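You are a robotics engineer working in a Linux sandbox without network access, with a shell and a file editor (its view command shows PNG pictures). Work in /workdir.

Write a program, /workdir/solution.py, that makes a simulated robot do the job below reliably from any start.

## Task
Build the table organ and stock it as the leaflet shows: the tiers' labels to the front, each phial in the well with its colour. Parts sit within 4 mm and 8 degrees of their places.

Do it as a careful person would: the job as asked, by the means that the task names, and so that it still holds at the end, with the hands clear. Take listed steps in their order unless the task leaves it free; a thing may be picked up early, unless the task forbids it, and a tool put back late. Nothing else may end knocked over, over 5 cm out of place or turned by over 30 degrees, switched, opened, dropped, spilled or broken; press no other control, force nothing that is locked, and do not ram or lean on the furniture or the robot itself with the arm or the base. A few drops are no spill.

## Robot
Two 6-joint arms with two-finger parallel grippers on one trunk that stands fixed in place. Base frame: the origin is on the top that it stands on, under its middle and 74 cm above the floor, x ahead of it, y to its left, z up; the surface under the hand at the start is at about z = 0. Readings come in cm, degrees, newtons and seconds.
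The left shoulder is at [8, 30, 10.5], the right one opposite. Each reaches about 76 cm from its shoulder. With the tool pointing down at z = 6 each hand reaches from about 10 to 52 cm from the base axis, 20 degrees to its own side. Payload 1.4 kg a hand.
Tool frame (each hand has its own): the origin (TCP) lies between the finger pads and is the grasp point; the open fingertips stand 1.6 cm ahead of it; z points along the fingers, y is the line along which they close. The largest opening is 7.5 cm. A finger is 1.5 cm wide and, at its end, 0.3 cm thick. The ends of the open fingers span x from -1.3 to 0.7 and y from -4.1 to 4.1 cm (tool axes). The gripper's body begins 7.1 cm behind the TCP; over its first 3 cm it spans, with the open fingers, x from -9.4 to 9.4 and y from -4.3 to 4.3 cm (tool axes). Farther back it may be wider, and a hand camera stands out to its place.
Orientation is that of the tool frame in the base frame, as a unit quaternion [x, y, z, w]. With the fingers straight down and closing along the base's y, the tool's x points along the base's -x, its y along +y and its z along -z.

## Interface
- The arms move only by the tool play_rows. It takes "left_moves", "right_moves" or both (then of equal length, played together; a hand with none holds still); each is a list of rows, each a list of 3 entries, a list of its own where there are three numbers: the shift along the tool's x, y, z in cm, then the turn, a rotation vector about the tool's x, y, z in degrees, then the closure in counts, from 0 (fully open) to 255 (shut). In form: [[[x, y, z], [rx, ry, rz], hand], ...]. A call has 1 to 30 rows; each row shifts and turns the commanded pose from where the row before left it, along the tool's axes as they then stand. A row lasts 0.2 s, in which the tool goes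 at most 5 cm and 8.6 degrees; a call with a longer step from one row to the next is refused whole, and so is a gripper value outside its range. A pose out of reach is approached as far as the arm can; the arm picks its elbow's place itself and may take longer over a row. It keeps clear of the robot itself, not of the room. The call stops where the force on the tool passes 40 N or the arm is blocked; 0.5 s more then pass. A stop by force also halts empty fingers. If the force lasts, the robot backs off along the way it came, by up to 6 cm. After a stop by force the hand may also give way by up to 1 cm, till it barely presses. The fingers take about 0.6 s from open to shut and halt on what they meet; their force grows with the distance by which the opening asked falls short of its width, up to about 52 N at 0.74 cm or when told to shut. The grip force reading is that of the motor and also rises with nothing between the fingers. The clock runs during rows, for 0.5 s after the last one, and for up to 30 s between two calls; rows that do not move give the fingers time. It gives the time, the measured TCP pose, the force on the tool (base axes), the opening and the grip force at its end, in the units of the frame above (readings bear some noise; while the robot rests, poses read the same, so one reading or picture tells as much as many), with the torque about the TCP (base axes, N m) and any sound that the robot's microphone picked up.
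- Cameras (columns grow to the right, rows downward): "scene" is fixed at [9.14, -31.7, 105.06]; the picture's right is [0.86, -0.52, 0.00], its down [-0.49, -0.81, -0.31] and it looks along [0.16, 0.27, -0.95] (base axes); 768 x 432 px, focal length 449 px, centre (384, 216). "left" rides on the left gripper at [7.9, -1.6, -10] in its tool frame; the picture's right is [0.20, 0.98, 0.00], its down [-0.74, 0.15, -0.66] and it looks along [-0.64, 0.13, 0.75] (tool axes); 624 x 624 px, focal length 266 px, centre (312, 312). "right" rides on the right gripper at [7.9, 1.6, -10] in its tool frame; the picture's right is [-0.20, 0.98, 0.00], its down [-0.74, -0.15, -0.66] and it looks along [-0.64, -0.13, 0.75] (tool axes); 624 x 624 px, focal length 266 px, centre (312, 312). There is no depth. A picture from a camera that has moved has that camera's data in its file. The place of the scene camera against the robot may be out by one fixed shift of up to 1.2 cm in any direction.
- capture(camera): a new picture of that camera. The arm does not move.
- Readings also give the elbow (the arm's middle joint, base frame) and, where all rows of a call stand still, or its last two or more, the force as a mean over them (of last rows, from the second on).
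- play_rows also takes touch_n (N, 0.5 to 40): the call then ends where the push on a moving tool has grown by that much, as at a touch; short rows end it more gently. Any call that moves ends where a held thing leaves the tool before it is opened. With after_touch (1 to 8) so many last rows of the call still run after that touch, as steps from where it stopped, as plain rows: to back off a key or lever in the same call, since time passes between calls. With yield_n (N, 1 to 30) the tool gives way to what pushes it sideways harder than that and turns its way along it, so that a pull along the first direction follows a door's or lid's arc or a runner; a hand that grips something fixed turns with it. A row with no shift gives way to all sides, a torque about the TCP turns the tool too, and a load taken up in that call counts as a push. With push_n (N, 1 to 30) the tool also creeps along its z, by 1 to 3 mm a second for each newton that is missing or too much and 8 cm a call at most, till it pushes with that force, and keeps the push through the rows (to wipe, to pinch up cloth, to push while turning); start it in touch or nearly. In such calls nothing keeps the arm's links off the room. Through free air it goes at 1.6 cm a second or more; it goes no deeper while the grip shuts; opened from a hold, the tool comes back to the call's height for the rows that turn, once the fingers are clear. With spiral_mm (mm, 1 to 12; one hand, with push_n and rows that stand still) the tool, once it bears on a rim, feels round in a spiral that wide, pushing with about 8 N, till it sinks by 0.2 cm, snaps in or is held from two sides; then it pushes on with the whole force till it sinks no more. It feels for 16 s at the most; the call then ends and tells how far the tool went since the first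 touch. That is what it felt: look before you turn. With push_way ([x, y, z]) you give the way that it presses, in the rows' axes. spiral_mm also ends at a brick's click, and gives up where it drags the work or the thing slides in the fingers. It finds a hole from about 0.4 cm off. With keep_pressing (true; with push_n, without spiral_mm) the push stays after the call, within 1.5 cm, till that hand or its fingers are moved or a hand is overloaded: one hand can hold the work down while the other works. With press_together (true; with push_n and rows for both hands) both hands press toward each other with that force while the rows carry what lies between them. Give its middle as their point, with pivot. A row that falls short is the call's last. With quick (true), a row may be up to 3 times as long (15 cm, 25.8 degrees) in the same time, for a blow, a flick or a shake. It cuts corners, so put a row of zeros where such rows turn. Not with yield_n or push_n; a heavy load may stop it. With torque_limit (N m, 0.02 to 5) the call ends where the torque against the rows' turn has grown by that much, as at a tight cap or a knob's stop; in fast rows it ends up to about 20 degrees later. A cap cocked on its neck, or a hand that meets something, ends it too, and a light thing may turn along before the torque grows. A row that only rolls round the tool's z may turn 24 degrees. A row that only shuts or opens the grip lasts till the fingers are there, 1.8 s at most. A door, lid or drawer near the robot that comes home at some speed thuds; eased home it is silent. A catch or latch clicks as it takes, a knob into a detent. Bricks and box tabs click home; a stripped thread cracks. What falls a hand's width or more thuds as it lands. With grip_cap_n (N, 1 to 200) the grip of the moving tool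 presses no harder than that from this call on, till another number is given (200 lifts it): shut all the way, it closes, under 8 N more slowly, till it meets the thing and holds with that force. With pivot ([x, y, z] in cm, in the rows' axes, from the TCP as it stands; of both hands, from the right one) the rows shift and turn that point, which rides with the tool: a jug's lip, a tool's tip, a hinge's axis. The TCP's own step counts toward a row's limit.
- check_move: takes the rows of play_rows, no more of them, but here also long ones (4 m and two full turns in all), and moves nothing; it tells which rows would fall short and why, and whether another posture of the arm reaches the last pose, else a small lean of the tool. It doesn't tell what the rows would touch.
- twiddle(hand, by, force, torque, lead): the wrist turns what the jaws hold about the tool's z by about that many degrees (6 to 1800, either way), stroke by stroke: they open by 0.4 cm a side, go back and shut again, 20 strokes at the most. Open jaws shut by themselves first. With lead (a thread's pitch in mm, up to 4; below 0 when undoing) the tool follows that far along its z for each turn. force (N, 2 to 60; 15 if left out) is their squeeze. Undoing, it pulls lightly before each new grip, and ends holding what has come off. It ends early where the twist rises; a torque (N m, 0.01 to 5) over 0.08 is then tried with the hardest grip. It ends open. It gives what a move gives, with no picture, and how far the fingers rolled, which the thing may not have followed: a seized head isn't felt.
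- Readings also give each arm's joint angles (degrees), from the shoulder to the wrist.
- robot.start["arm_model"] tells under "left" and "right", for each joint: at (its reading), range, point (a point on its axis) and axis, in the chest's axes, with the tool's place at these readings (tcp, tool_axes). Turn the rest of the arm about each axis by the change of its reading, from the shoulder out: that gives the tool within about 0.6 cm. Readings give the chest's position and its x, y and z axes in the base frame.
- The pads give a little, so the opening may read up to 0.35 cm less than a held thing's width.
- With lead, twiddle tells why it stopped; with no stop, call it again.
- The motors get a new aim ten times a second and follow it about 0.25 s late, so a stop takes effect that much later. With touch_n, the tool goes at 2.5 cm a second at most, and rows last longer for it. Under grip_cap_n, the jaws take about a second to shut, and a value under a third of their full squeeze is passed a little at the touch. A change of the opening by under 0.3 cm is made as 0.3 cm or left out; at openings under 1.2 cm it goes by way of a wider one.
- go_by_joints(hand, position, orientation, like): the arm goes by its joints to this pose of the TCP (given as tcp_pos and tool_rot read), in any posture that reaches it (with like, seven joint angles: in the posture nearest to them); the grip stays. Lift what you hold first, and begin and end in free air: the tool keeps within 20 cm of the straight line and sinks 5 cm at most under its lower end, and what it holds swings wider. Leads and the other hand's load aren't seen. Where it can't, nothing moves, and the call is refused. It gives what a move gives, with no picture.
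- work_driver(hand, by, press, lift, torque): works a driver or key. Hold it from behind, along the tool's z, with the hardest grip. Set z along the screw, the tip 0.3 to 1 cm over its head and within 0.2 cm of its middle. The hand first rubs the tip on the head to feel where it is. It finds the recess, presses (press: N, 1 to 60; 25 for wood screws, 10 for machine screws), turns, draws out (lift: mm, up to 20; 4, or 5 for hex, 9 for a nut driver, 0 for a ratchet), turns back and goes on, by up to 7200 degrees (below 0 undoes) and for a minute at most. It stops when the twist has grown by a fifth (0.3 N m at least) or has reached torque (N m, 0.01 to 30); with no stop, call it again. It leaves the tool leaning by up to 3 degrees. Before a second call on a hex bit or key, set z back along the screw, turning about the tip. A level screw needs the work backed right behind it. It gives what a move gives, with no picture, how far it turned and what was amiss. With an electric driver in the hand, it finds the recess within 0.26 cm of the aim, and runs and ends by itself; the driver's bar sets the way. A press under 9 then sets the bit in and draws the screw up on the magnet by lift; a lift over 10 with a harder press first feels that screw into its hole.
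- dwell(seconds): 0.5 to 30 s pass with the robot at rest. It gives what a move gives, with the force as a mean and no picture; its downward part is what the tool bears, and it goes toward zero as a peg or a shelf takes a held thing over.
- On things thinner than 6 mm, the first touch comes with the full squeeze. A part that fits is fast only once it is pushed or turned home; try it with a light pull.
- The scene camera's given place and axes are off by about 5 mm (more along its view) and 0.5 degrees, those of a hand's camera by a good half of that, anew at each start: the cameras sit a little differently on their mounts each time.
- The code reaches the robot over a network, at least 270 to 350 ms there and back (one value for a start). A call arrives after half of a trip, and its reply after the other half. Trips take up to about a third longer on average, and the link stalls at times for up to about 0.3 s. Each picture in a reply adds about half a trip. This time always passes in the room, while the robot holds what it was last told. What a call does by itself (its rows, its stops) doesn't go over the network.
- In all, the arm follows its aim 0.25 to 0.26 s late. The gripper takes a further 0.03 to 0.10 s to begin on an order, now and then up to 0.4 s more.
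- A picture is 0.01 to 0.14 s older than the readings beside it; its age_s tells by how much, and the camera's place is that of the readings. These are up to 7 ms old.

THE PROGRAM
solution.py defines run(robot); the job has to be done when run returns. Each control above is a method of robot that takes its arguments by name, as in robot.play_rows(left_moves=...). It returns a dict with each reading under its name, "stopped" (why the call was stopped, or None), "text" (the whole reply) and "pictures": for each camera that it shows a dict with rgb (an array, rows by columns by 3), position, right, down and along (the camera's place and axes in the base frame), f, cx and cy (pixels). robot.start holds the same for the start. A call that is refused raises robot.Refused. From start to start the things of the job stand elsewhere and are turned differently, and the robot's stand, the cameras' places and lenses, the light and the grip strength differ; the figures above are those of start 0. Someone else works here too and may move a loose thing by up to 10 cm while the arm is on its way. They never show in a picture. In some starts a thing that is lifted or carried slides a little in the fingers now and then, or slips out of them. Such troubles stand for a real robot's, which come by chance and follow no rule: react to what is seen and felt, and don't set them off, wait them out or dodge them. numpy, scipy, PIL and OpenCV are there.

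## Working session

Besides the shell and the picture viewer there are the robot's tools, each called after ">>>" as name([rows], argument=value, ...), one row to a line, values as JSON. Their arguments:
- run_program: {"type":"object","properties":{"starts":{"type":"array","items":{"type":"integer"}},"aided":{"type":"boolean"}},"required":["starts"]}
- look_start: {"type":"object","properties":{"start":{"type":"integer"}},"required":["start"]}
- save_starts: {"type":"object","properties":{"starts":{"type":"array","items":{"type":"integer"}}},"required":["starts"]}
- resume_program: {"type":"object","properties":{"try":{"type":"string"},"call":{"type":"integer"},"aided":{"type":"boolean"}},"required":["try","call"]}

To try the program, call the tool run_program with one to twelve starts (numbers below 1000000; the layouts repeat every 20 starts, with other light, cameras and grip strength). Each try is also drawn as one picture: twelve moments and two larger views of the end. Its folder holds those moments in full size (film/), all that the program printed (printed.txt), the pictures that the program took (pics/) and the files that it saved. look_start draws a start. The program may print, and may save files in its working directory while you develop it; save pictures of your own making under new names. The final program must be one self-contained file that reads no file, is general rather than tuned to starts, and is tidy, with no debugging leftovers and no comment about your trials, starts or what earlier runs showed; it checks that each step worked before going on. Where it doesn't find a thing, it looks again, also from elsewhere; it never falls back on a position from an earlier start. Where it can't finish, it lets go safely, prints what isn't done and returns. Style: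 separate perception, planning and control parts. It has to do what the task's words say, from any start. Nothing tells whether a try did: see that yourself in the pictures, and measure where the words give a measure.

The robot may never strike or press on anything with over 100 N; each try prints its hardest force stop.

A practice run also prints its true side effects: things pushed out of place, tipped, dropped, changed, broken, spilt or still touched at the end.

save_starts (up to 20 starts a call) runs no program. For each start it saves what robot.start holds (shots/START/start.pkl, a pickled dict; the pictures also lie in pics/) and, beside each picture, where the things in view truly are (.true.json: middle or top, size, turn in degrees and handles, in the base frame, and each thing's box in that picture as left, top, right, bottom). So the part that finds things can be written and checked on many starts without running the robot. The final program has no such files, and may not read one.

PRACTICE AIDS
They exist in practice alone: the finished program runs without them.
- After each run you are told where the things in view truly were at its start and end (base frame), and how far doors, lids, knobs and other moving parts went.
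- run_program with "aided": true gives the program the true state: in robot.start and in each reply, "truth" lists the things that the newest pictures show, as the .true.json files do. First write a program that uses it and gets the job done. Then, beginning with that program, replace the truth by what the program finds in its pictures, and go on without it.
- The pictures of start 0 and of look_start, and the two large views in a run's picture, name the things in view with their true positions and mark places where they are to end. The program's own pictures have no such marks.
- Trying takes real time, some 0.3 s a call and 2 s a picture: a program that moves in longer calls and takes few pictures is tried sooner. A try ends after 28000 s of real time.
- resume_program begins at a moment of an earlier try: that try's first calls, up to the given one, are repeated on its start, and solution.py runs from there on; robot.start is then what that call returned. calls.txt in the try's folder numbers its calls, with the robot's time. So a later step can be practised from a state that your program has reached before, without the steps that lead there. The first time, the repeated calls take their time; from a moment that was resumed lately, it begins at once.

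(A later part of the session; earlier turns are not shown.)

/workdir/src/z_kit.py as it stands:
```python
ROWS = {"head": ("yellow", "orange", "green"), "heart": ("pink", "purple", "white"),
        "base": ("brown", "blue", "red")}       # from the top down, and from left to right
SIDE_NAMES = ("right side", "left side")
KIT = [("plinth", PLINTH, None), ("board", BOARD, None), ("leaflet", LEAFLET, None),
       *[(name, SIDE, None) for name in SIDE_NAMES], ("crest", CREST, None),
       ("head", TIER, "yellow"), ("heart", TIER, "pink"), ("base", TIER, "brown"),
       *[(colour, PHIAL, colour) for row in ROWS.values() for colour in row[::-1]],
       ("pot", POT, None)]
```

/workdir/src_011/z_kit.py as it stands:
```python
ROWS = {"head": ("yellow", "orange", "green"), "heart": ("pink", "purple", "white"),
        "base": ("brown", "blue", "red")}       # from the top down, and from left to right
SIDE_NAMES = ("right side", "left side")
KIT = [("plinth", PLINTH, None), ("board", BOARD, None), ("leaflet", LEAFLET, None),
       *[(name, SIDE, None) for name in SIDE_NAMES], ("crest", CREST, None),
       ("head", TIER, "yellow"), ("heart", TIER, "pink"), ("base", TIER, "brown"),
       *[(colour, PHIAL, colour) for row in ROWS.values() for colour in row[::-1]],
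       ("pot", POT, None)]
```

```bash
cd /workdir; ls; ls runs; wc -l src/*.py; cat build.sh
```

```text
G.json
an.py
ba.py
ba2.py
build.sh
d1.py
dev_solution.py
g1.py
g2.py
g3.py
geo.py
ke.py
ke2.py
lf.py
lib0.py
m.py
ov.py
pics
rl.py
runs
shots
solution.py
src
src_011
start0
sv.py
t1.py
tab.py
tp.py
tq.py
tr.py
tt.py
v
vw.py
002_start1
003_start0
004_start4
005_start0
005_start12
005_start9
006_start12
007_start0
008_start0
009_start0
010_start0
011_start0
012_start21
012_start25
012_start28
012_start37
   96 src/a_geometry.py
  433 src/b_models.py
   78 src/c_world.py
  332 src/d_perception.py
   30 src/dev_log.py
   11 src/dev_truth.py
  243 src/e_planning.py
  193 src/f_control.py
   40 src/g_job.py
   10 src/z_kit.py
 1466 total
#!/bin/bash
# build.sh [final | RUNPREFIX CALL]
cd /workdir/src
cat a_geometry.py b_models.py z_kit.py dev_truth.py dev_log.py c_world.py d_perception.py $(ls d_search.py 2>/dev/null) e_planning.py f_control.py g_job.py > ../dev_solution.py
cd ..
if [ "$1" = final ]; then grep -v '#DEV' dev_solution.py > solution.py; else cp dev_solution.py solution.py; fi
if [ -n "$2" ]; then python -c "
import glob;f=glob.glob('runs/$1*/state_$2.pkl')[0];open('solution.py','a').write('\nDEV_N=$2\nDEV_STATE='+repr(open(f,'rb').read())+'\n');print(f)"; fi
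python -c "import solution"
```

```bash
cd /workdir; cat src/a_geometry.py src/b_models.py src/z_kit.py
```

```text
"""Builds the table organ and stocks it as the leaflet shows.

The hand cameras find the parts by their edges and colours. One Kalman filter tracks the
parts together with the errors of the two arms. A planner picks grips and paths that are
clear, and each part is seated by touch and looked at afterwards.
Lengths are in cm, poses are 4 x 4 matrices in the base frame.
"""
from collections import namedtuple

import cv2
import numpy as np
from scipy.optimize import linear_sum_assignment
from scipy.spatial.transform import Rotation

RANDOM = np.random.default_rng(1)

# ======================================================================================
# Geometry
# ======================================================================================

X, Y, Z = 0, 1, 2
POINT_DOWN = np.diag([-1.0, 1.0, -1.0, 1.0])


def shift(x=0.0, y=0.0, z=0.0):
    """Translation; like all helpers here, it takes arrays as well."""
    offset = np.stack(np.broadcast_arrays(x, y, z), -1)
    pose = np.tile(np.eye(4), offset.shape[:-1] + (1, 1))
    pose[..., :3, 3] = offset
    return pose


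def turn(axis, degrees):
    angle = np.radians(degrees)
    i, j = (axis + 1) % 3, (axis + 2) % 3
    pose = np.tile(np.eye(4), np.shape(angle) + (1, 1))
    pose[..., i, i] = pose[..., j, j] = np.cos(angle)
    pose[..., j, i] = np.sin(angle)
    pose[..., i, j] = -np.sin(angle)
    return pose


def frame(rotation, position):
    pose = np.eye(4)
    pose[:3, :3] = Rotation.from_matrix(rotation).as_matrix()
    pose[:3, 3] = position
    return pose


def inverse(pose):
    back = pose.copy()
    back[..., :3, :3] = pose[..., :3, :3].swapaxes(-1, -2)
    back[..., :3, 3:] = -back[..., :3, :3] @ pose[..., :3, 3:]
    return back


def carry(pose, points):
    return points @ pose[..., :3, :3].swapaxes(-1, -2) + pose[..., None, :3, 3]


def nudge(pose, twist):
    """Shifts a pose and turns it about its own origin; the twist is in the outer axes."""
    twist = np.asarray(twist, float)
    rotation = Rotation.from_rotvec(twist[..., 3:].reshape(-1, 3)).as_matrix()
    rotation = rotation.reshape(twist.shape[:-1] + (3, 3)) @ pose[..., :3, :3]
    moved = np.tile(np.eye(4), rotation.shape[:-2] + (1, 1))
    moved[..., :3, :3] = rotation
    moved[..., :3, 3] = pose[..., :3, 3] + twist[..., :3]
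    return moved


def twist_between(start, end):
    rotation = end[..., :3, :3] @ start[..., :3, :3].swapaxes(-1, -2)
    angle = Rotation.from_matrix(rotation.reshape(-1, 3, 3)).as_rotvec()
    offset = end[..., :3, 3] - start[..., :3, 3]
    return np.concatenate([offset, angle.reshape(offset.shape)], -1)


def spread(cm, degrees):
    """Six standard deviations of a twist."""
    return np.r_[np.broadcast_to(cm, 3), np.radians(np.broadcast_to(degrees, 3))]


def length(vectors):
    return np.linalg.norm(vectors, axis=-1)


def unit(vectors):
    return vectors / (length(vectors)[..., None] + 1e-12)


def tool_pose(point, heading, tilt):
    """The fingers point down at the point, leaning by tilt toward the heading."""
    return shift(*point) @ turn(Z, heading) @ turn(Y, -np.asarray(tilt)) @ POINT_DOWN


# ======================================================================================
# Models of the kit and of the robot
# ======================================================================================

# The tool's pose on the part, the part's width there, the opening to come in with, a cost,
# and the way (tool axes) along which the open hand leaves.
Grip = namedtuple("Grip", "pose width opening cost away", defaults=[(0, 0, -5.5)])


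STEP = 0.15     # between the samples on an edge


class Shape:
    """A part in its own frame: origin at the middle of its foot, front toward -x."""

    def __init__(self, name):
        self.name = name
        self.points = np.zeros((0, 3))      # samples on the edges
        self.tangents = np.zeros((0, 3))
        self.outlines = np.zeros((0, 4))    # samples on round sides: axis point, +-radius
        self.boxes = np.zeros((0, 2, 3))    # solids: low and high corner
        self.drums = np.zeros((0, 5))       # solids: x, y, radius, bottom, top
        self.spots = np.zeros((0, 3))       # points on the faces, with their paints
        self.paints = []
        self.grips = []
        self.twins = np.eye(4)[None]        # turns that leave the part as it was
        self.rests = [np.eye(4)]            # the ways it can lie on a level top
        self.keys = np.zeros((1, 3))        # the points that have to meet its seat
        self.way_in = shift(z=[0, -0.5])     # poses over the rim of its seat
        self.round = False
        self.watched = False                # the other hand's camera helps to seat it
        self.squeeze = 200

    def add_edge(self, points, tangents):
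        self.points = np.vstack([self.points, points])
        self.tangents = np.vstack([self.tangents, np.broadcast_to(tangents, points.shape)])

    def line(self, start, end):
        start, way = np.array(start, float), np.subtract(end, start)
        count = max(2, round(length(way) / STEP))
        self.add_edge(start + (np.arange(count)[:, None] + 0.5) / count * way, unit(way))

    def loop(self, corners):
        for start, end in zip(corners, corners[1:] + corners[:1]):
            self.line(start, end)

    def rectangle(self, xs, ys, z):
        self.loop([(xs[i], ys[j], z) for i, j in ((0, 0), (1, 0), (1, 1), (0, 1))])

    def circle(self, x, y, z, radius):
        angle = np.linspace(0, 2 * np.pi, round(2 * np.pi * radius / STEP), endpoint=False)
        out = np.c_[np.cos(angle), np.sin(angle), 0 * angle]
        self.add_edge([x, y, z] + radius * out, np.cross([0, 0, 1], out))

    def box(self, xs, ys, zs):
        self.boxes = np.vstack([self.boxes, np.sort(np.transpose([xs, ys, zs]), 0)[None]])

    def block(self, xs, ys, zs):
        self.box(xs, ys, zs)
        for z in zs:
            self.rectangle(xs, ys, z)
        for x in xs:
            for y in ys:
                self.line((x, y, zs[0]), (x, y, zs[1]))

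    def drum(self, x, y, radius, zs, outlined=False):
        self.drums = np.vstack([self.drums, (x, y, radius, *zs)])
        if outlined:
            heights = np.arange(zs[0] + STEP / 2, zs[1], STEP)
            self.outlines = np.vstack([self.outlines, [(x, y, z, way * radius)
                                                       for way in (-1, 1) for z in heights]])

    def paint(self, name, xs, ys, zs):
        spots = np.stack(np.meshgrid(xs, ys, zs), -1).reshape(-1, 3)
        self.spots = np.vstack([self.spots, spots])
        self.paints += [name] * len(spots)

    def paint_round(self, name, radius, zs):
        for angle in np.arange(12) * np.pi / 6:
            self.paint(name, radius * np.cos(angle), radius * np.sin(angle), zs)

    def finish(self):
        reach = self.drums[:, 2:3]
        corners = np.vstack([self.boxes.reshape(-1, 3), self.points,
                             np.c_[self.drums[:, :2] - reach, self.drums[:, 3]],
                             np.c_[self.drums[:, :2] + reach, self.drums[:, 4]]])
        limits = np.transpose([corners.min(0), corners.max(0)])
        self.corners = np.stack(np.meshgrid(*limits), -1).reshape(-1, 3)
        self.middle = limits.mean(1)
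        self.radius = length(self.corners - self.middle).max()
        return self

    def edges_from(self, eye):
        """Edge samples and their tangents, with the outlines as seen from the eye."""
        toward, radius = eye[:2] - self.outlines[:, :2], self.outlines[:, 3:]
        sine = np.minimum(abs(radius) / length(toward)[:, None], 1)
        toward = unit(toward)
        rim = self.outlines[:, :3].copy()
        rim[:, :2] += abs(radius) * sine * toward
        rim[:, :2] += radius * np.sqrt(1 - sine ** 2) * toward[:, ::-1] * [1, -1]
        return (np.vstack([self.points, rim]),
                np.vstack([self.tangents, np.tile([0, 0, 1.0], (len(rim), 1))]))

    def hides(self, eye, points, skin=0.04):
        """Which of the points lie behind this part as seen from the eye."""
        ray = points - eye
        end = 1 - 0.1 / length(ray)[:, None]
        with np.errstate(all="ignore"):
            low = (self.boxes[:, 0] + skin - eye) / ray[:, None]
            high = (self.boxes[:, 1] - skin - eye) / ray[:, None]
            enter, leave = np.minimum(low, high).max(2), np.maximum(low, high).min(2)
            hidden = ((enter < leave) & (enter < end) & (leave > 0)).any(1)
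            offset = eye[:2] - self.drums[:, :2]
            a, b = (ray[:, :2] ** 2).sum(1)[:, None], ray[:, :2] @ offset.T
            root = np.sqrt(b * b - a * ((offset ** 2).sum(1) - (self.drums[:, 2] - skin) ** 2))
            low = (self.drums[:, 3] + skin - eye[2]) / ray[:, 2:]
            high = (self.drums[:, 4] - skin - eye[2]) / ray[:, 2:]
            enter = np.maximum((-b - root) / a, np.minimum(low, high))
            leave = np.minimum((-b + root) / a, np.maximum(low, high))
            return hidden | ((enter < leave) & (enter < end) & (leave > 0)).any(1)

    def distance(self, points):
        """Signed distance of the points from the solids."""
        x, y, z = np.ascontiguousarray(points.T)
        nearest = np.full(len(points), np.inf)
        outside = [[np.maximum(lo - v, v - hi) for v, lo, hi in zip((x, y, z), *box)]
                   for box in self.boxes]
        outside += [[np.hypot(x - cx, y - cy) - radius, np.maximum(bottom - z, z - top)]
                    for cx, cy, radius, bottom, top in self.drums]
        for parts in outside:
            away = np.sqrt(sum(np.maximum(part, 0) ** 2 for part in parts))
            nearest = np.minimum(nearest, away + np.minimum(np.maximum.reduce(parts), 0))
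        return nearest

    def hull(self):
        """Balls that stand for the part while it is carried."""
        axes = [np.linspace(lo, hi, int((hi - lo) / 1.5) + 2)
                for lo, hi in zip(self.corners.min(0), self.corners.max(0))]
        inner = np.stack(np.meshgrid(*axes), -1).reshape(-1, 3)
        points = np.vstack([inner[self.distance(inner) < 0.05], self.points[::12]])
        return np.c_[points, np.zeros(len(points))]


BOARD_TOP = 1.2
PLINTH_TOP = 1.59
CHANNEL_X, CHANNEL_Y, CHANNEL_TOP = 2.0, 8.8, 2.76
RING_X, RING_TOP = -9.19, 2.39
STEPS = ((-8.48, 2.38), (-3.57, 4.96), (1.44, 7.57))     # front edge and height
PIN_XS, PIN_HEIGHT = (-6.2, -1.19, 3.82), 1.43
POST_X, POST_TOP, FORK_X, FORK_BOTTOM = 6.34, 14.98, 7.41, 12.52
TIER_TOP, WELL_FLOOR, WELL_YS = 1.67, 0.5, (5.0, 0.0, -5.0)
LEAFLET_LEAN = 29.2
FOOT = 0.03     # a part's rounded bottom edge shows this far up


def board_shape():
    """The work board with its racks, in the frame of the plinth that stands on it."""
    shape = Shape("board")
    shape.rectangle((-12.48, 14.31), (-39.3, 40.9), FOOT)
    shape.box((-12.48, 14.31), (-39.3, 40.9), (-BOARD_TOP, 0))
    for y, gap in ((14.5, 0.74), (19.0, 0.74), (-14.5, 0.62)):
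        for way in (-1, 1):
            ys = (y + way * gap, y + way * (gap + 0.51))
            shape.box((-5, 7), ys, (0, 1.2))
            shape.rectangle((-5, 7), ys, 1.2)
    return shape.finish()


def plinth_shape():
    shape = Shape("plinth")
    shape.block((-11.43, 11.35), (-10.95, 10.95), (FOOT, PLINTH_TOP))
    ends, inner = (CHANNEL_X - 9.1, CHANNEL_X + 9.1), (CHANNEL_X - 8.54, CHANNEL_X + 8.54)
    for y in (-CHANNEL_Y, CHANNEL_Y):
        for z in (PLINTH_TOP, CHANNEL_TOP):
            shape.rectangle(ends, (y - 1.24, y + 1.24), z)
        for way in (-1, 1):
            shape.line((inner[0], y + way * 0.54, 2.58), (inner[1], y + way * 0.54, 2.58))
            shape.box(ends, (y + way * 0.54, y + way * 1.24), (PLINTH_TOP, 2.58))
            shape.box(ends, (y + way * 0.9, y + way * 1.24), (PLINTH_TOP, CHANNEL_TOP))
        for xs in zip(ends, inner):
            shape.line((xs[1], y - 0.54, 2.72), (xs[1], y + 0.54, 2.72))
            shape.box(xs, (y - 1.24, y + 1.24), (PLINTH_TOP, CHANNEL_TOP))
    for z, radius in ((RING_TOP, 1.56), (RING_TOP, 1.72), (PLINTH_TOP, 1.72)):
        shape.circle(RING_X, 0, z, radius)
    shape.drum(RING_X, 0, 1.71, (PLINTH_TOP, RING_TOP))
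    shape.paint("dark wood", (-4, 0, 4, 8), (-5, 0, 5), PLINTH_TOP)
    shape.paint("dark wood", -9.3, (-9, -7, -4, 4, 7, 9), PLINTH_TOP)
    return shape.finish()


def leaflet_shape():
    """The sheet lies in the y-z plane of this frame; its stand is behind it."""
    shape = Shape("leaflet")
    shape.loop([(0, -21.1, 0), (0, 21.1, 0), (0, 21.1, 30.15), (0, -21.1, 30.15)])
    for depth, bottom in ((4, 0), (9, 3), (14, 6)):
        shape.box((0, depth), (-21.1, 21.1), (bottom, 30.15 - 0.5 * bottom))
    shape.paint("white", -0.05, np.linspace(-19, 19, 9), (0.5, 29.7))
    shape.paint("white", -0.05, (-20.6, 20.6), np.linspace(3, 27, 6))
    shape.rests = [shift(z=0.2) @ turn(Y, LEAFLET_LEAN)]
    return shape.finish()


def side_shape():
    shape = Shape("side")
    fronts = [x for x, _ in STEPS] + [POST_X]
    slot = (FORK_X - 0.435, FORK_X + 0.435)
    profile = [(-8.48, FOOT)]
    for (x, z), back, pin in zip(STEPS, fronts[1:], PIN_XS):
        profile += [(x, z), (back, z)]
        shape.box((x, 8.48), (-0.485, 0.485), (0, z))
        shape.drum(pin, 0, 0.345, (z, z + 1.2), outlined=True)
        for height, radius in ((0, 0.345), (1.28, 0.345), (PIN_HEIGHT, 0.2)):
            shape.circle(pin, 0, z + height, radius)
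        shape.paint("wood", (x + 1.2, x + 3.6), (-0.5, 0.5), (z - 0.7, z / 2 + 0.6))
        shape.paint("wood", (x + 0.8, x + 4), 0, z)
        shape.paint("wood", x, 0, z - 0.6)
    profile += [(POST_X, POST_TOP), (slot[0], POST_TOP), (slot[0], FORK_BOTTOM),
                (slot[1], FORK_BOTTOM), (slot[1], POST_TOP), (8.48, POST_TOP), (8.48, FOOT)]
    for y in (-0.485, 0.485):
        shape.loop([(x, y, z) for x, z in profile])
    for x, z in profile:
        shape.line((x, -0.45, z), (x, 0.45, z))
    shape.box((POST_X, 8.48), (-0.485, 0.485), (0, FORK_BOTTOM))
    for xs in ((POST_X, slot[0]), (slot[1], 8.48)):
        shape.box(xs, (-0.485, 0.485), (0, POST_TOP))
    shape.paint("wood", FORK_X, (-0.5, 0.5), (3, 6, 9, 11.5))
    shape.paint("wood", POST_X, 0, (9.5, 12))
    shape.keys = np.array([(-8.5, 0, 0), (8.5, 0, 0)])
    # The channel's ends have no lead-in: the heel goes in first and slides back to the wall.
    x, z, pitch = np.transpose([(-0.35, 0, 3), (-0.35, -0.5, 3), (0.2, -0.5, 3), (0.2, -0.5, 0)])
    shape.way_in = shift(8.5 + x, 0, z) @ turn(Y, pitch) @ shift(-8.5)
    for x, z, cost in ((2.9, 5.7, 0), (3.4, 6.1, 0.3)):
        for tilt in range(25, 61, 5):
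            shape.grips.append(Grip(tool_pose((x, 0, z), 0, tilt), 1.0, 2.6,
                                    cost + abs(tilt - 35) / 20))
    return shape.finish()


def crest_shape():
    shape = Shape("crest")
    shape.block((-0.363, 0.363), (-10.34, 10.34), (0.08, 4.35))
    for way in (-1, 1):
        shape.block((-0.67, 0.67), (way * 7.57, way * 8.12), (1.42, 4.36))
    shape.paint("dark wood", (-0.38, 0.38), (-9.4, -6.8, 6.8, 9.4), (1.8, 3.2))
    shape.paint("dark wood", (-0.38, 0.38), (-4, 0, 4), 3.9)
    shape.paint("dark wood", 0, np.linspace(-6, 6, 5), 4.3)
    shape.twins = turn(Z, np.array([0, 180]))
    shape.watched = True
    x, z, pitch = np.transpose([(0.25, 0, -7), (0.25, -0.1, -7), (-0.3, -0.3, -7), (-0.3, -0.7, -6),
                                (-0.1, -1, 0)])
    shape.way_in = shift(x, 0, z) @ turn(Y, pitch)
    shape.keys = np.array([(0, -CHANNEL_Y, 0), (0, CHANNEL_Y, 0)])
    for y, z, cost in ((0, 3.4, 0), (1.5, 3.3, 0.6), (-3, 3.3, 1.5)):
        for tilt in range(10, 61, 5):
            pose = tool_pose((0, y, z), 90, tilt)
            shape.grips.append(Grip(pose, 0.8, 2.6, cost + abs(tilt - 30) / 20, 3.4 * pose[Z, :3]))
    return shape.finish()


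def tier_shape():
    shape = Shape("tier")
    shape.block((-2.3, 2.3), (-10, 10), (FOOT, TIER_TOP))
    for y in (-CHANNEL_Y, CHANNEL_Y):
        shape.circle(0, y, TIER_TOP, 0.4)
    for y in WELL_YS:
        shape.circle(0, y, TIER_TOP, 1.4)
    shape.paint("own", (-1.6, 0, 1.6), (-7.4, -2.5, 2.5, 7.4), TIER_TOP)
    shape.paint("own", (-1.5, 1.5), (-9.3, 9.3), TIER_TOP)
    shape.keys = np.array([(0, -CHANNEL_Y, 0), (0, CHANNEL_Y, 0)])
    # A finger in each of two wells; one in the middle well and one on the front; right across.
    for x, y, headings, width, opening, cost in (
            (0, -2.5, (0, 180), 2.6, 3.9, 0), (0, 2.5, (0, 180), 2.6, 3.9, 0),
            (-1.75, 0, (-90, 90), 1.1, 2.6, 1.5), (0, 0, (-90, 90), 4.6, 6.0, 0)):
        for heading in headings:
            for tilt in (10, 15, 20, 25, 30):
                tips = tool_pose((x, y, WELL_FLOOR + 0.42), heading, tilt)
                shape.grips.append(Grip(tips @ shift(0.05, 0, -1.55), width, opening,
                                        cost + abs(tilt - 20) / 15, (0, 0, -3.5)))
    return shape.finish()


def round_grips(shape, heights, width):
    """Grips at each lean, from straight above to that for a piece that lies on its side."""
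    shape.round = True
    shape.twins = turn(Z, np.arange(0, 360, 10))
    shape.rests = [np.eye(4), shift(-shape.middle[Z], 0, width / 2) @ turn(Y, 90)]
    for height, cost in heights:
        for tilt in [*range(15, 66, 5), *range(80, 131, 10), -60, -70, -80]:
            pose = tool_pose((0, 0, height), 0, tilt) @ shift(z=-0.4 if 0 < tilt < 55 else -0.75)
            shape.grips.append(Grip(pose, width, width + 1.5, cost + min(abs(tilt - 30), 40) / 20))


def phial_shape():
    shape = Shape("phial")
    shape.drum(0, 0, 1.35, (0.13, 3.61), outlined=True)
    shape.drum(0, 0, 1.05, (4.29, 5.92), outlined=True)
    shape.drum(0, 0, 1.05, (3.4, 4.5))
    for z, radius in ((0.13, 1.35), (1.27, 1.35), (4.29, 1.05), (5.92, 1.05)):
        shape.circle(0, 0, z, radius)
    shape.paint("own", (-0.45, 0.45), (-0.45, 0.45), 5.95)
    shape.paint_round("own", 1.06, 5.1)
    shape.paint_round("black", 1.36, 0.65)
    shape.paint_round("black", 1.2, 3.85)
    round_grips(shape.finish(), ((2.9, 0), (3.2, 0.3)), 2.7)
    shape.squeeze = 35
    return shape


def pot_shape():
    shape = Shape("pot")
    shape.drum(0, 0, 1.37, (0, 3.39), outlined=True)
    for z, radius in ((FOOT, 1.37), (3.39, 1.37), (3.39, 1.13)):
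        shape.circle(0, 0, z, radius)
    shape.drum(0, 0, 0.7, (3.39, 6.1))
    shape.paint_round("white", 1.41, (0.7, 1.7, 2.7))
    shape.paint("white", (-0.6, 0.6), (-0.6, 0.6), -0.01)
    round_grips(shape.finish(), ((2.4, 0), (2.7, 0.3)), 2.8)
    shape.squeeze = 35
    return shape


BOARD, PLINTH, LEAFLET = board_shape(), plinth_shape(), leaflet_shape()
SIDE, CREST, TIER, PHIAL, POT = side_shape(), crest_shape(), tier_shape(), phial_shape(), pot_shape()

# Cuts through a finger: z, near and far x, thickness (tool axes).
FINGER = ((1.55, 0.8, -0.55, 0.3), (0.8, 0.8, -1.2, 0.33), (0, 0.8, -1.8, 0.42),
          (-0.7, 0.8, -2.35, 0.55), (-1.4, 0.8, -2.9, 0.7), (-2.5, 0.7, -3.8, 1.25),
          (-3.8, 0.6, -5.5, 1.85), (-5.1, 0.5, -7.9, 2.5), (-6.3, 0.5, -9.2, 2.5))


def hand_balls(opening, sign):
    """Balls (centre, radius) that stand for the hand; sign is -1 for the left one."""
    balls = []
    for z, near, far, thickness in FINGER:
        for x in np.linspace(near, far, round((near - far) / (1 - z / 6)) + 1):
            for y in (opening / 2, opening / 2 + thickness):
                balls += [(x, y, z, 0), (x, -y, z, 0)]
    for x in np.linspace(-8.7, -0.9, 6):
        balls += [(x, y, -7.3, 0.9) for y in np.linspace(-3.6, 3.6, 5)]
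    balls += [(x, y, -9.4, 2.2) for x in (-7.6, -4.8, -2) for y in (-2.5, 0, 2.5)]
    balls += [(-4.4, 0, -17.5, 9), (8.73, 1.7 * sign, -11.2, 2.3)]
    balls += [(x, 0.2 * x * sign, -12, 1.3) for x in (2, 4, 6)]
    return np.array(balls)


def finger_outline(opening):
    """The edges of the open fingers that the hand's camera sees."""
    shape = Shape("fingers")
    near = ((0.81, 0.1, 1.55), (0.81, 0.65, -1.36), (0.51, 2.5, -5.14), (0.51, 2.5, -6.3))
    far = ((0.81, 0, 1.55), (-0.53, 0, 1.55), (-2.19, 0, -0.5), (-3.22, 0, -2.1), (-4.34, 0, -3.7))
    for way in (-1, 1):
        for chain in (near, far):
            chain = (np.array(chain) + [0, opening / 2, 0]) * [1, way, 1]
            for start, end in zip(chain, chain[1:]):
                shape.line(start, end)
    return shape.finish()


def fixture_shape():
    """The camera pole between the arms, and the arms' feet."""
    shape = Shape("fixtures")
    shape.drum(2, 0, 5, (0, 60))
    for y in (-30, 30):
        shape.drum(6, y, 6, (0, 15))
    return shape.finish()


def idle_hand_shape():
    shape = Shape("hand")
    shape.box((-10, 1), (-6.5, 6.5), (-7, 1.6))
    shape.box((-14, 11), (-6, 6), (-27, -7))
    return shape.finish()


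FIXTURES, IDLE_HAND = fixture_shape(), idle_hand_shape()


class Linkage:
    """One arm's kinematics. The left arm (sign -1) is the mirror image of the right one."""

    UPPER, FORE, BEND, WRIST = 26.4, 25.22, -13.76, 7.4
    SHOULDER, HAND = np.array([2.0, 10.5]), np.array([4.4, 0.0, 16.65])
    LOW = np.array([-110, -80, 28, -87, 12, -117])
    HIGH = np.array([110, 110, 160, 87, 168, 117])

    def __init__(self, sign):
        self.sign = sign
        self.foot = np.array([6.0, -30.0 * sign, 0.0])

    def links(self, joints):
        """Shoulder, elbow, pitch joint and wrist as (reach, height), and the last link's angle."""
        angles = np.cumsum(joints[..., 1:4], -1) + [0, self.BEND, 0]
        steps = np.stack([np.sin(np.radians(angles)), np.cos(np.radians(angles))], -1)
        steps = steps * [[self.UPPER], [self.FORE], [self.WRIST]]
        steps = np.concatenate([0 * steps[..., :1, :] + self.SHOULDER, steps], -2)
        return np.cumsum(steps, -2), angles[..., 2]

    def forward(self, joints):
        points, pitch = self.links(joints)
        return (shift(*self.foot) @ turn(Z, self.sign * joints[..., 0])
                @ shift(points[..., 3, 0], 0, points[..., 3, 1]) @ turn(Y, pitch)
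                @ turn(X, self.sign * (joints[..., 4] - 90))
                @ turn(Z, self.sign * joints[..., 5]) @ shift(*self.HAND))

    def backward(self, tool):
        """Joint angles for a tool pose; out of reach, the elbow comes out below its range."""
        wrist = tool[..., :3, 3] - tool[..., :3, :3] @ self.HAND - self.foot
        swing = np.degrees(np.arctan2(wrist[..., Y], wrist[..., X]))
        axes = turn(Z, -swing) @ tool
        pitch = np.arctan2(axes[..., 0, 2], axes[..., 2, 2]) % (2 * np.pi)
        yaw = -np.degrees(np.arcsin(np.clip(axes[..., 1, 2], -1, 1)))
        roll = np.degrees(np.arctan2(axes[..., 1, 0], axes[..., 1, 1]))
        out = length(wrist[..., :2]) - self.WRIST * np.sin(pitch) - self.SHOULDER[0]
        up = wrist[..., Z] - self.WRIST * np.cos(pitch) - self.SHOULDER[1]
        cosine = (out ** 2 + up ** 2 - self.UPPER ** 2 - self.FORE ** 2) / (2 * self.UPPER * self.FORE)
        fold = np.arccos(np.clip(cosine, -1, 1))
        lean = np.degrees(np.arctan2(out, up) - np.arctan2(
            self.FORE * np.sin(fold), self.UPPER + self.FORE * np.cos(fold)))
        elbow = np.degrees(fold) - self.BEND
        return np.stack([self.sign * swing, lean, elbow, np.degrees(pitch) - lean - elbow,
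                         90 + self.sign * yaw, self.sign * roll], -1)

    def margin(self, joints):
        """Degrees left to the nearest end of a joint's useful range."""
        return np.minimum(joints - self.LOW, self.HIGH - joints).min(-1)

    def gravity_levers(self, joints):
        """How far the hand's weight sinks per turn of each joint, in units of 30 cm a radian."""
        probes = joints[..., None, :] + np.vstack([np.zeros(6), np.eye(6)])
        height = (self.forward(probes) @ [-4, 0, -11, 1])[..., Z]
        return np.degrees(height[..., :1] - height[..., 1:]) / 30


ROWS = {"head": ("yellow", "orange", "green"), "heart": ("pink", "purple", "white"),
        "base": ("brown", "blue", "red")}       # from the top down, and from left to right
SIDE_NAMES = ("right side", "left side")
KIT = [("plinth", PLINTH, None), ("board", BOARD, None), ("leaflet", LEAFLET, None),
       *[(name, SIDE, None) for name in SIDE_NAMES], ("crest", CREST, None),
       ("head", TIER, "yellow"), ("heart", TIER, "pink"), ("base", TIER, "brown"),
       *[(colour, PHIAL, colour) for row in ROWS.values() for colour in row[::-1]],
       ("pot", POT, None)]
```

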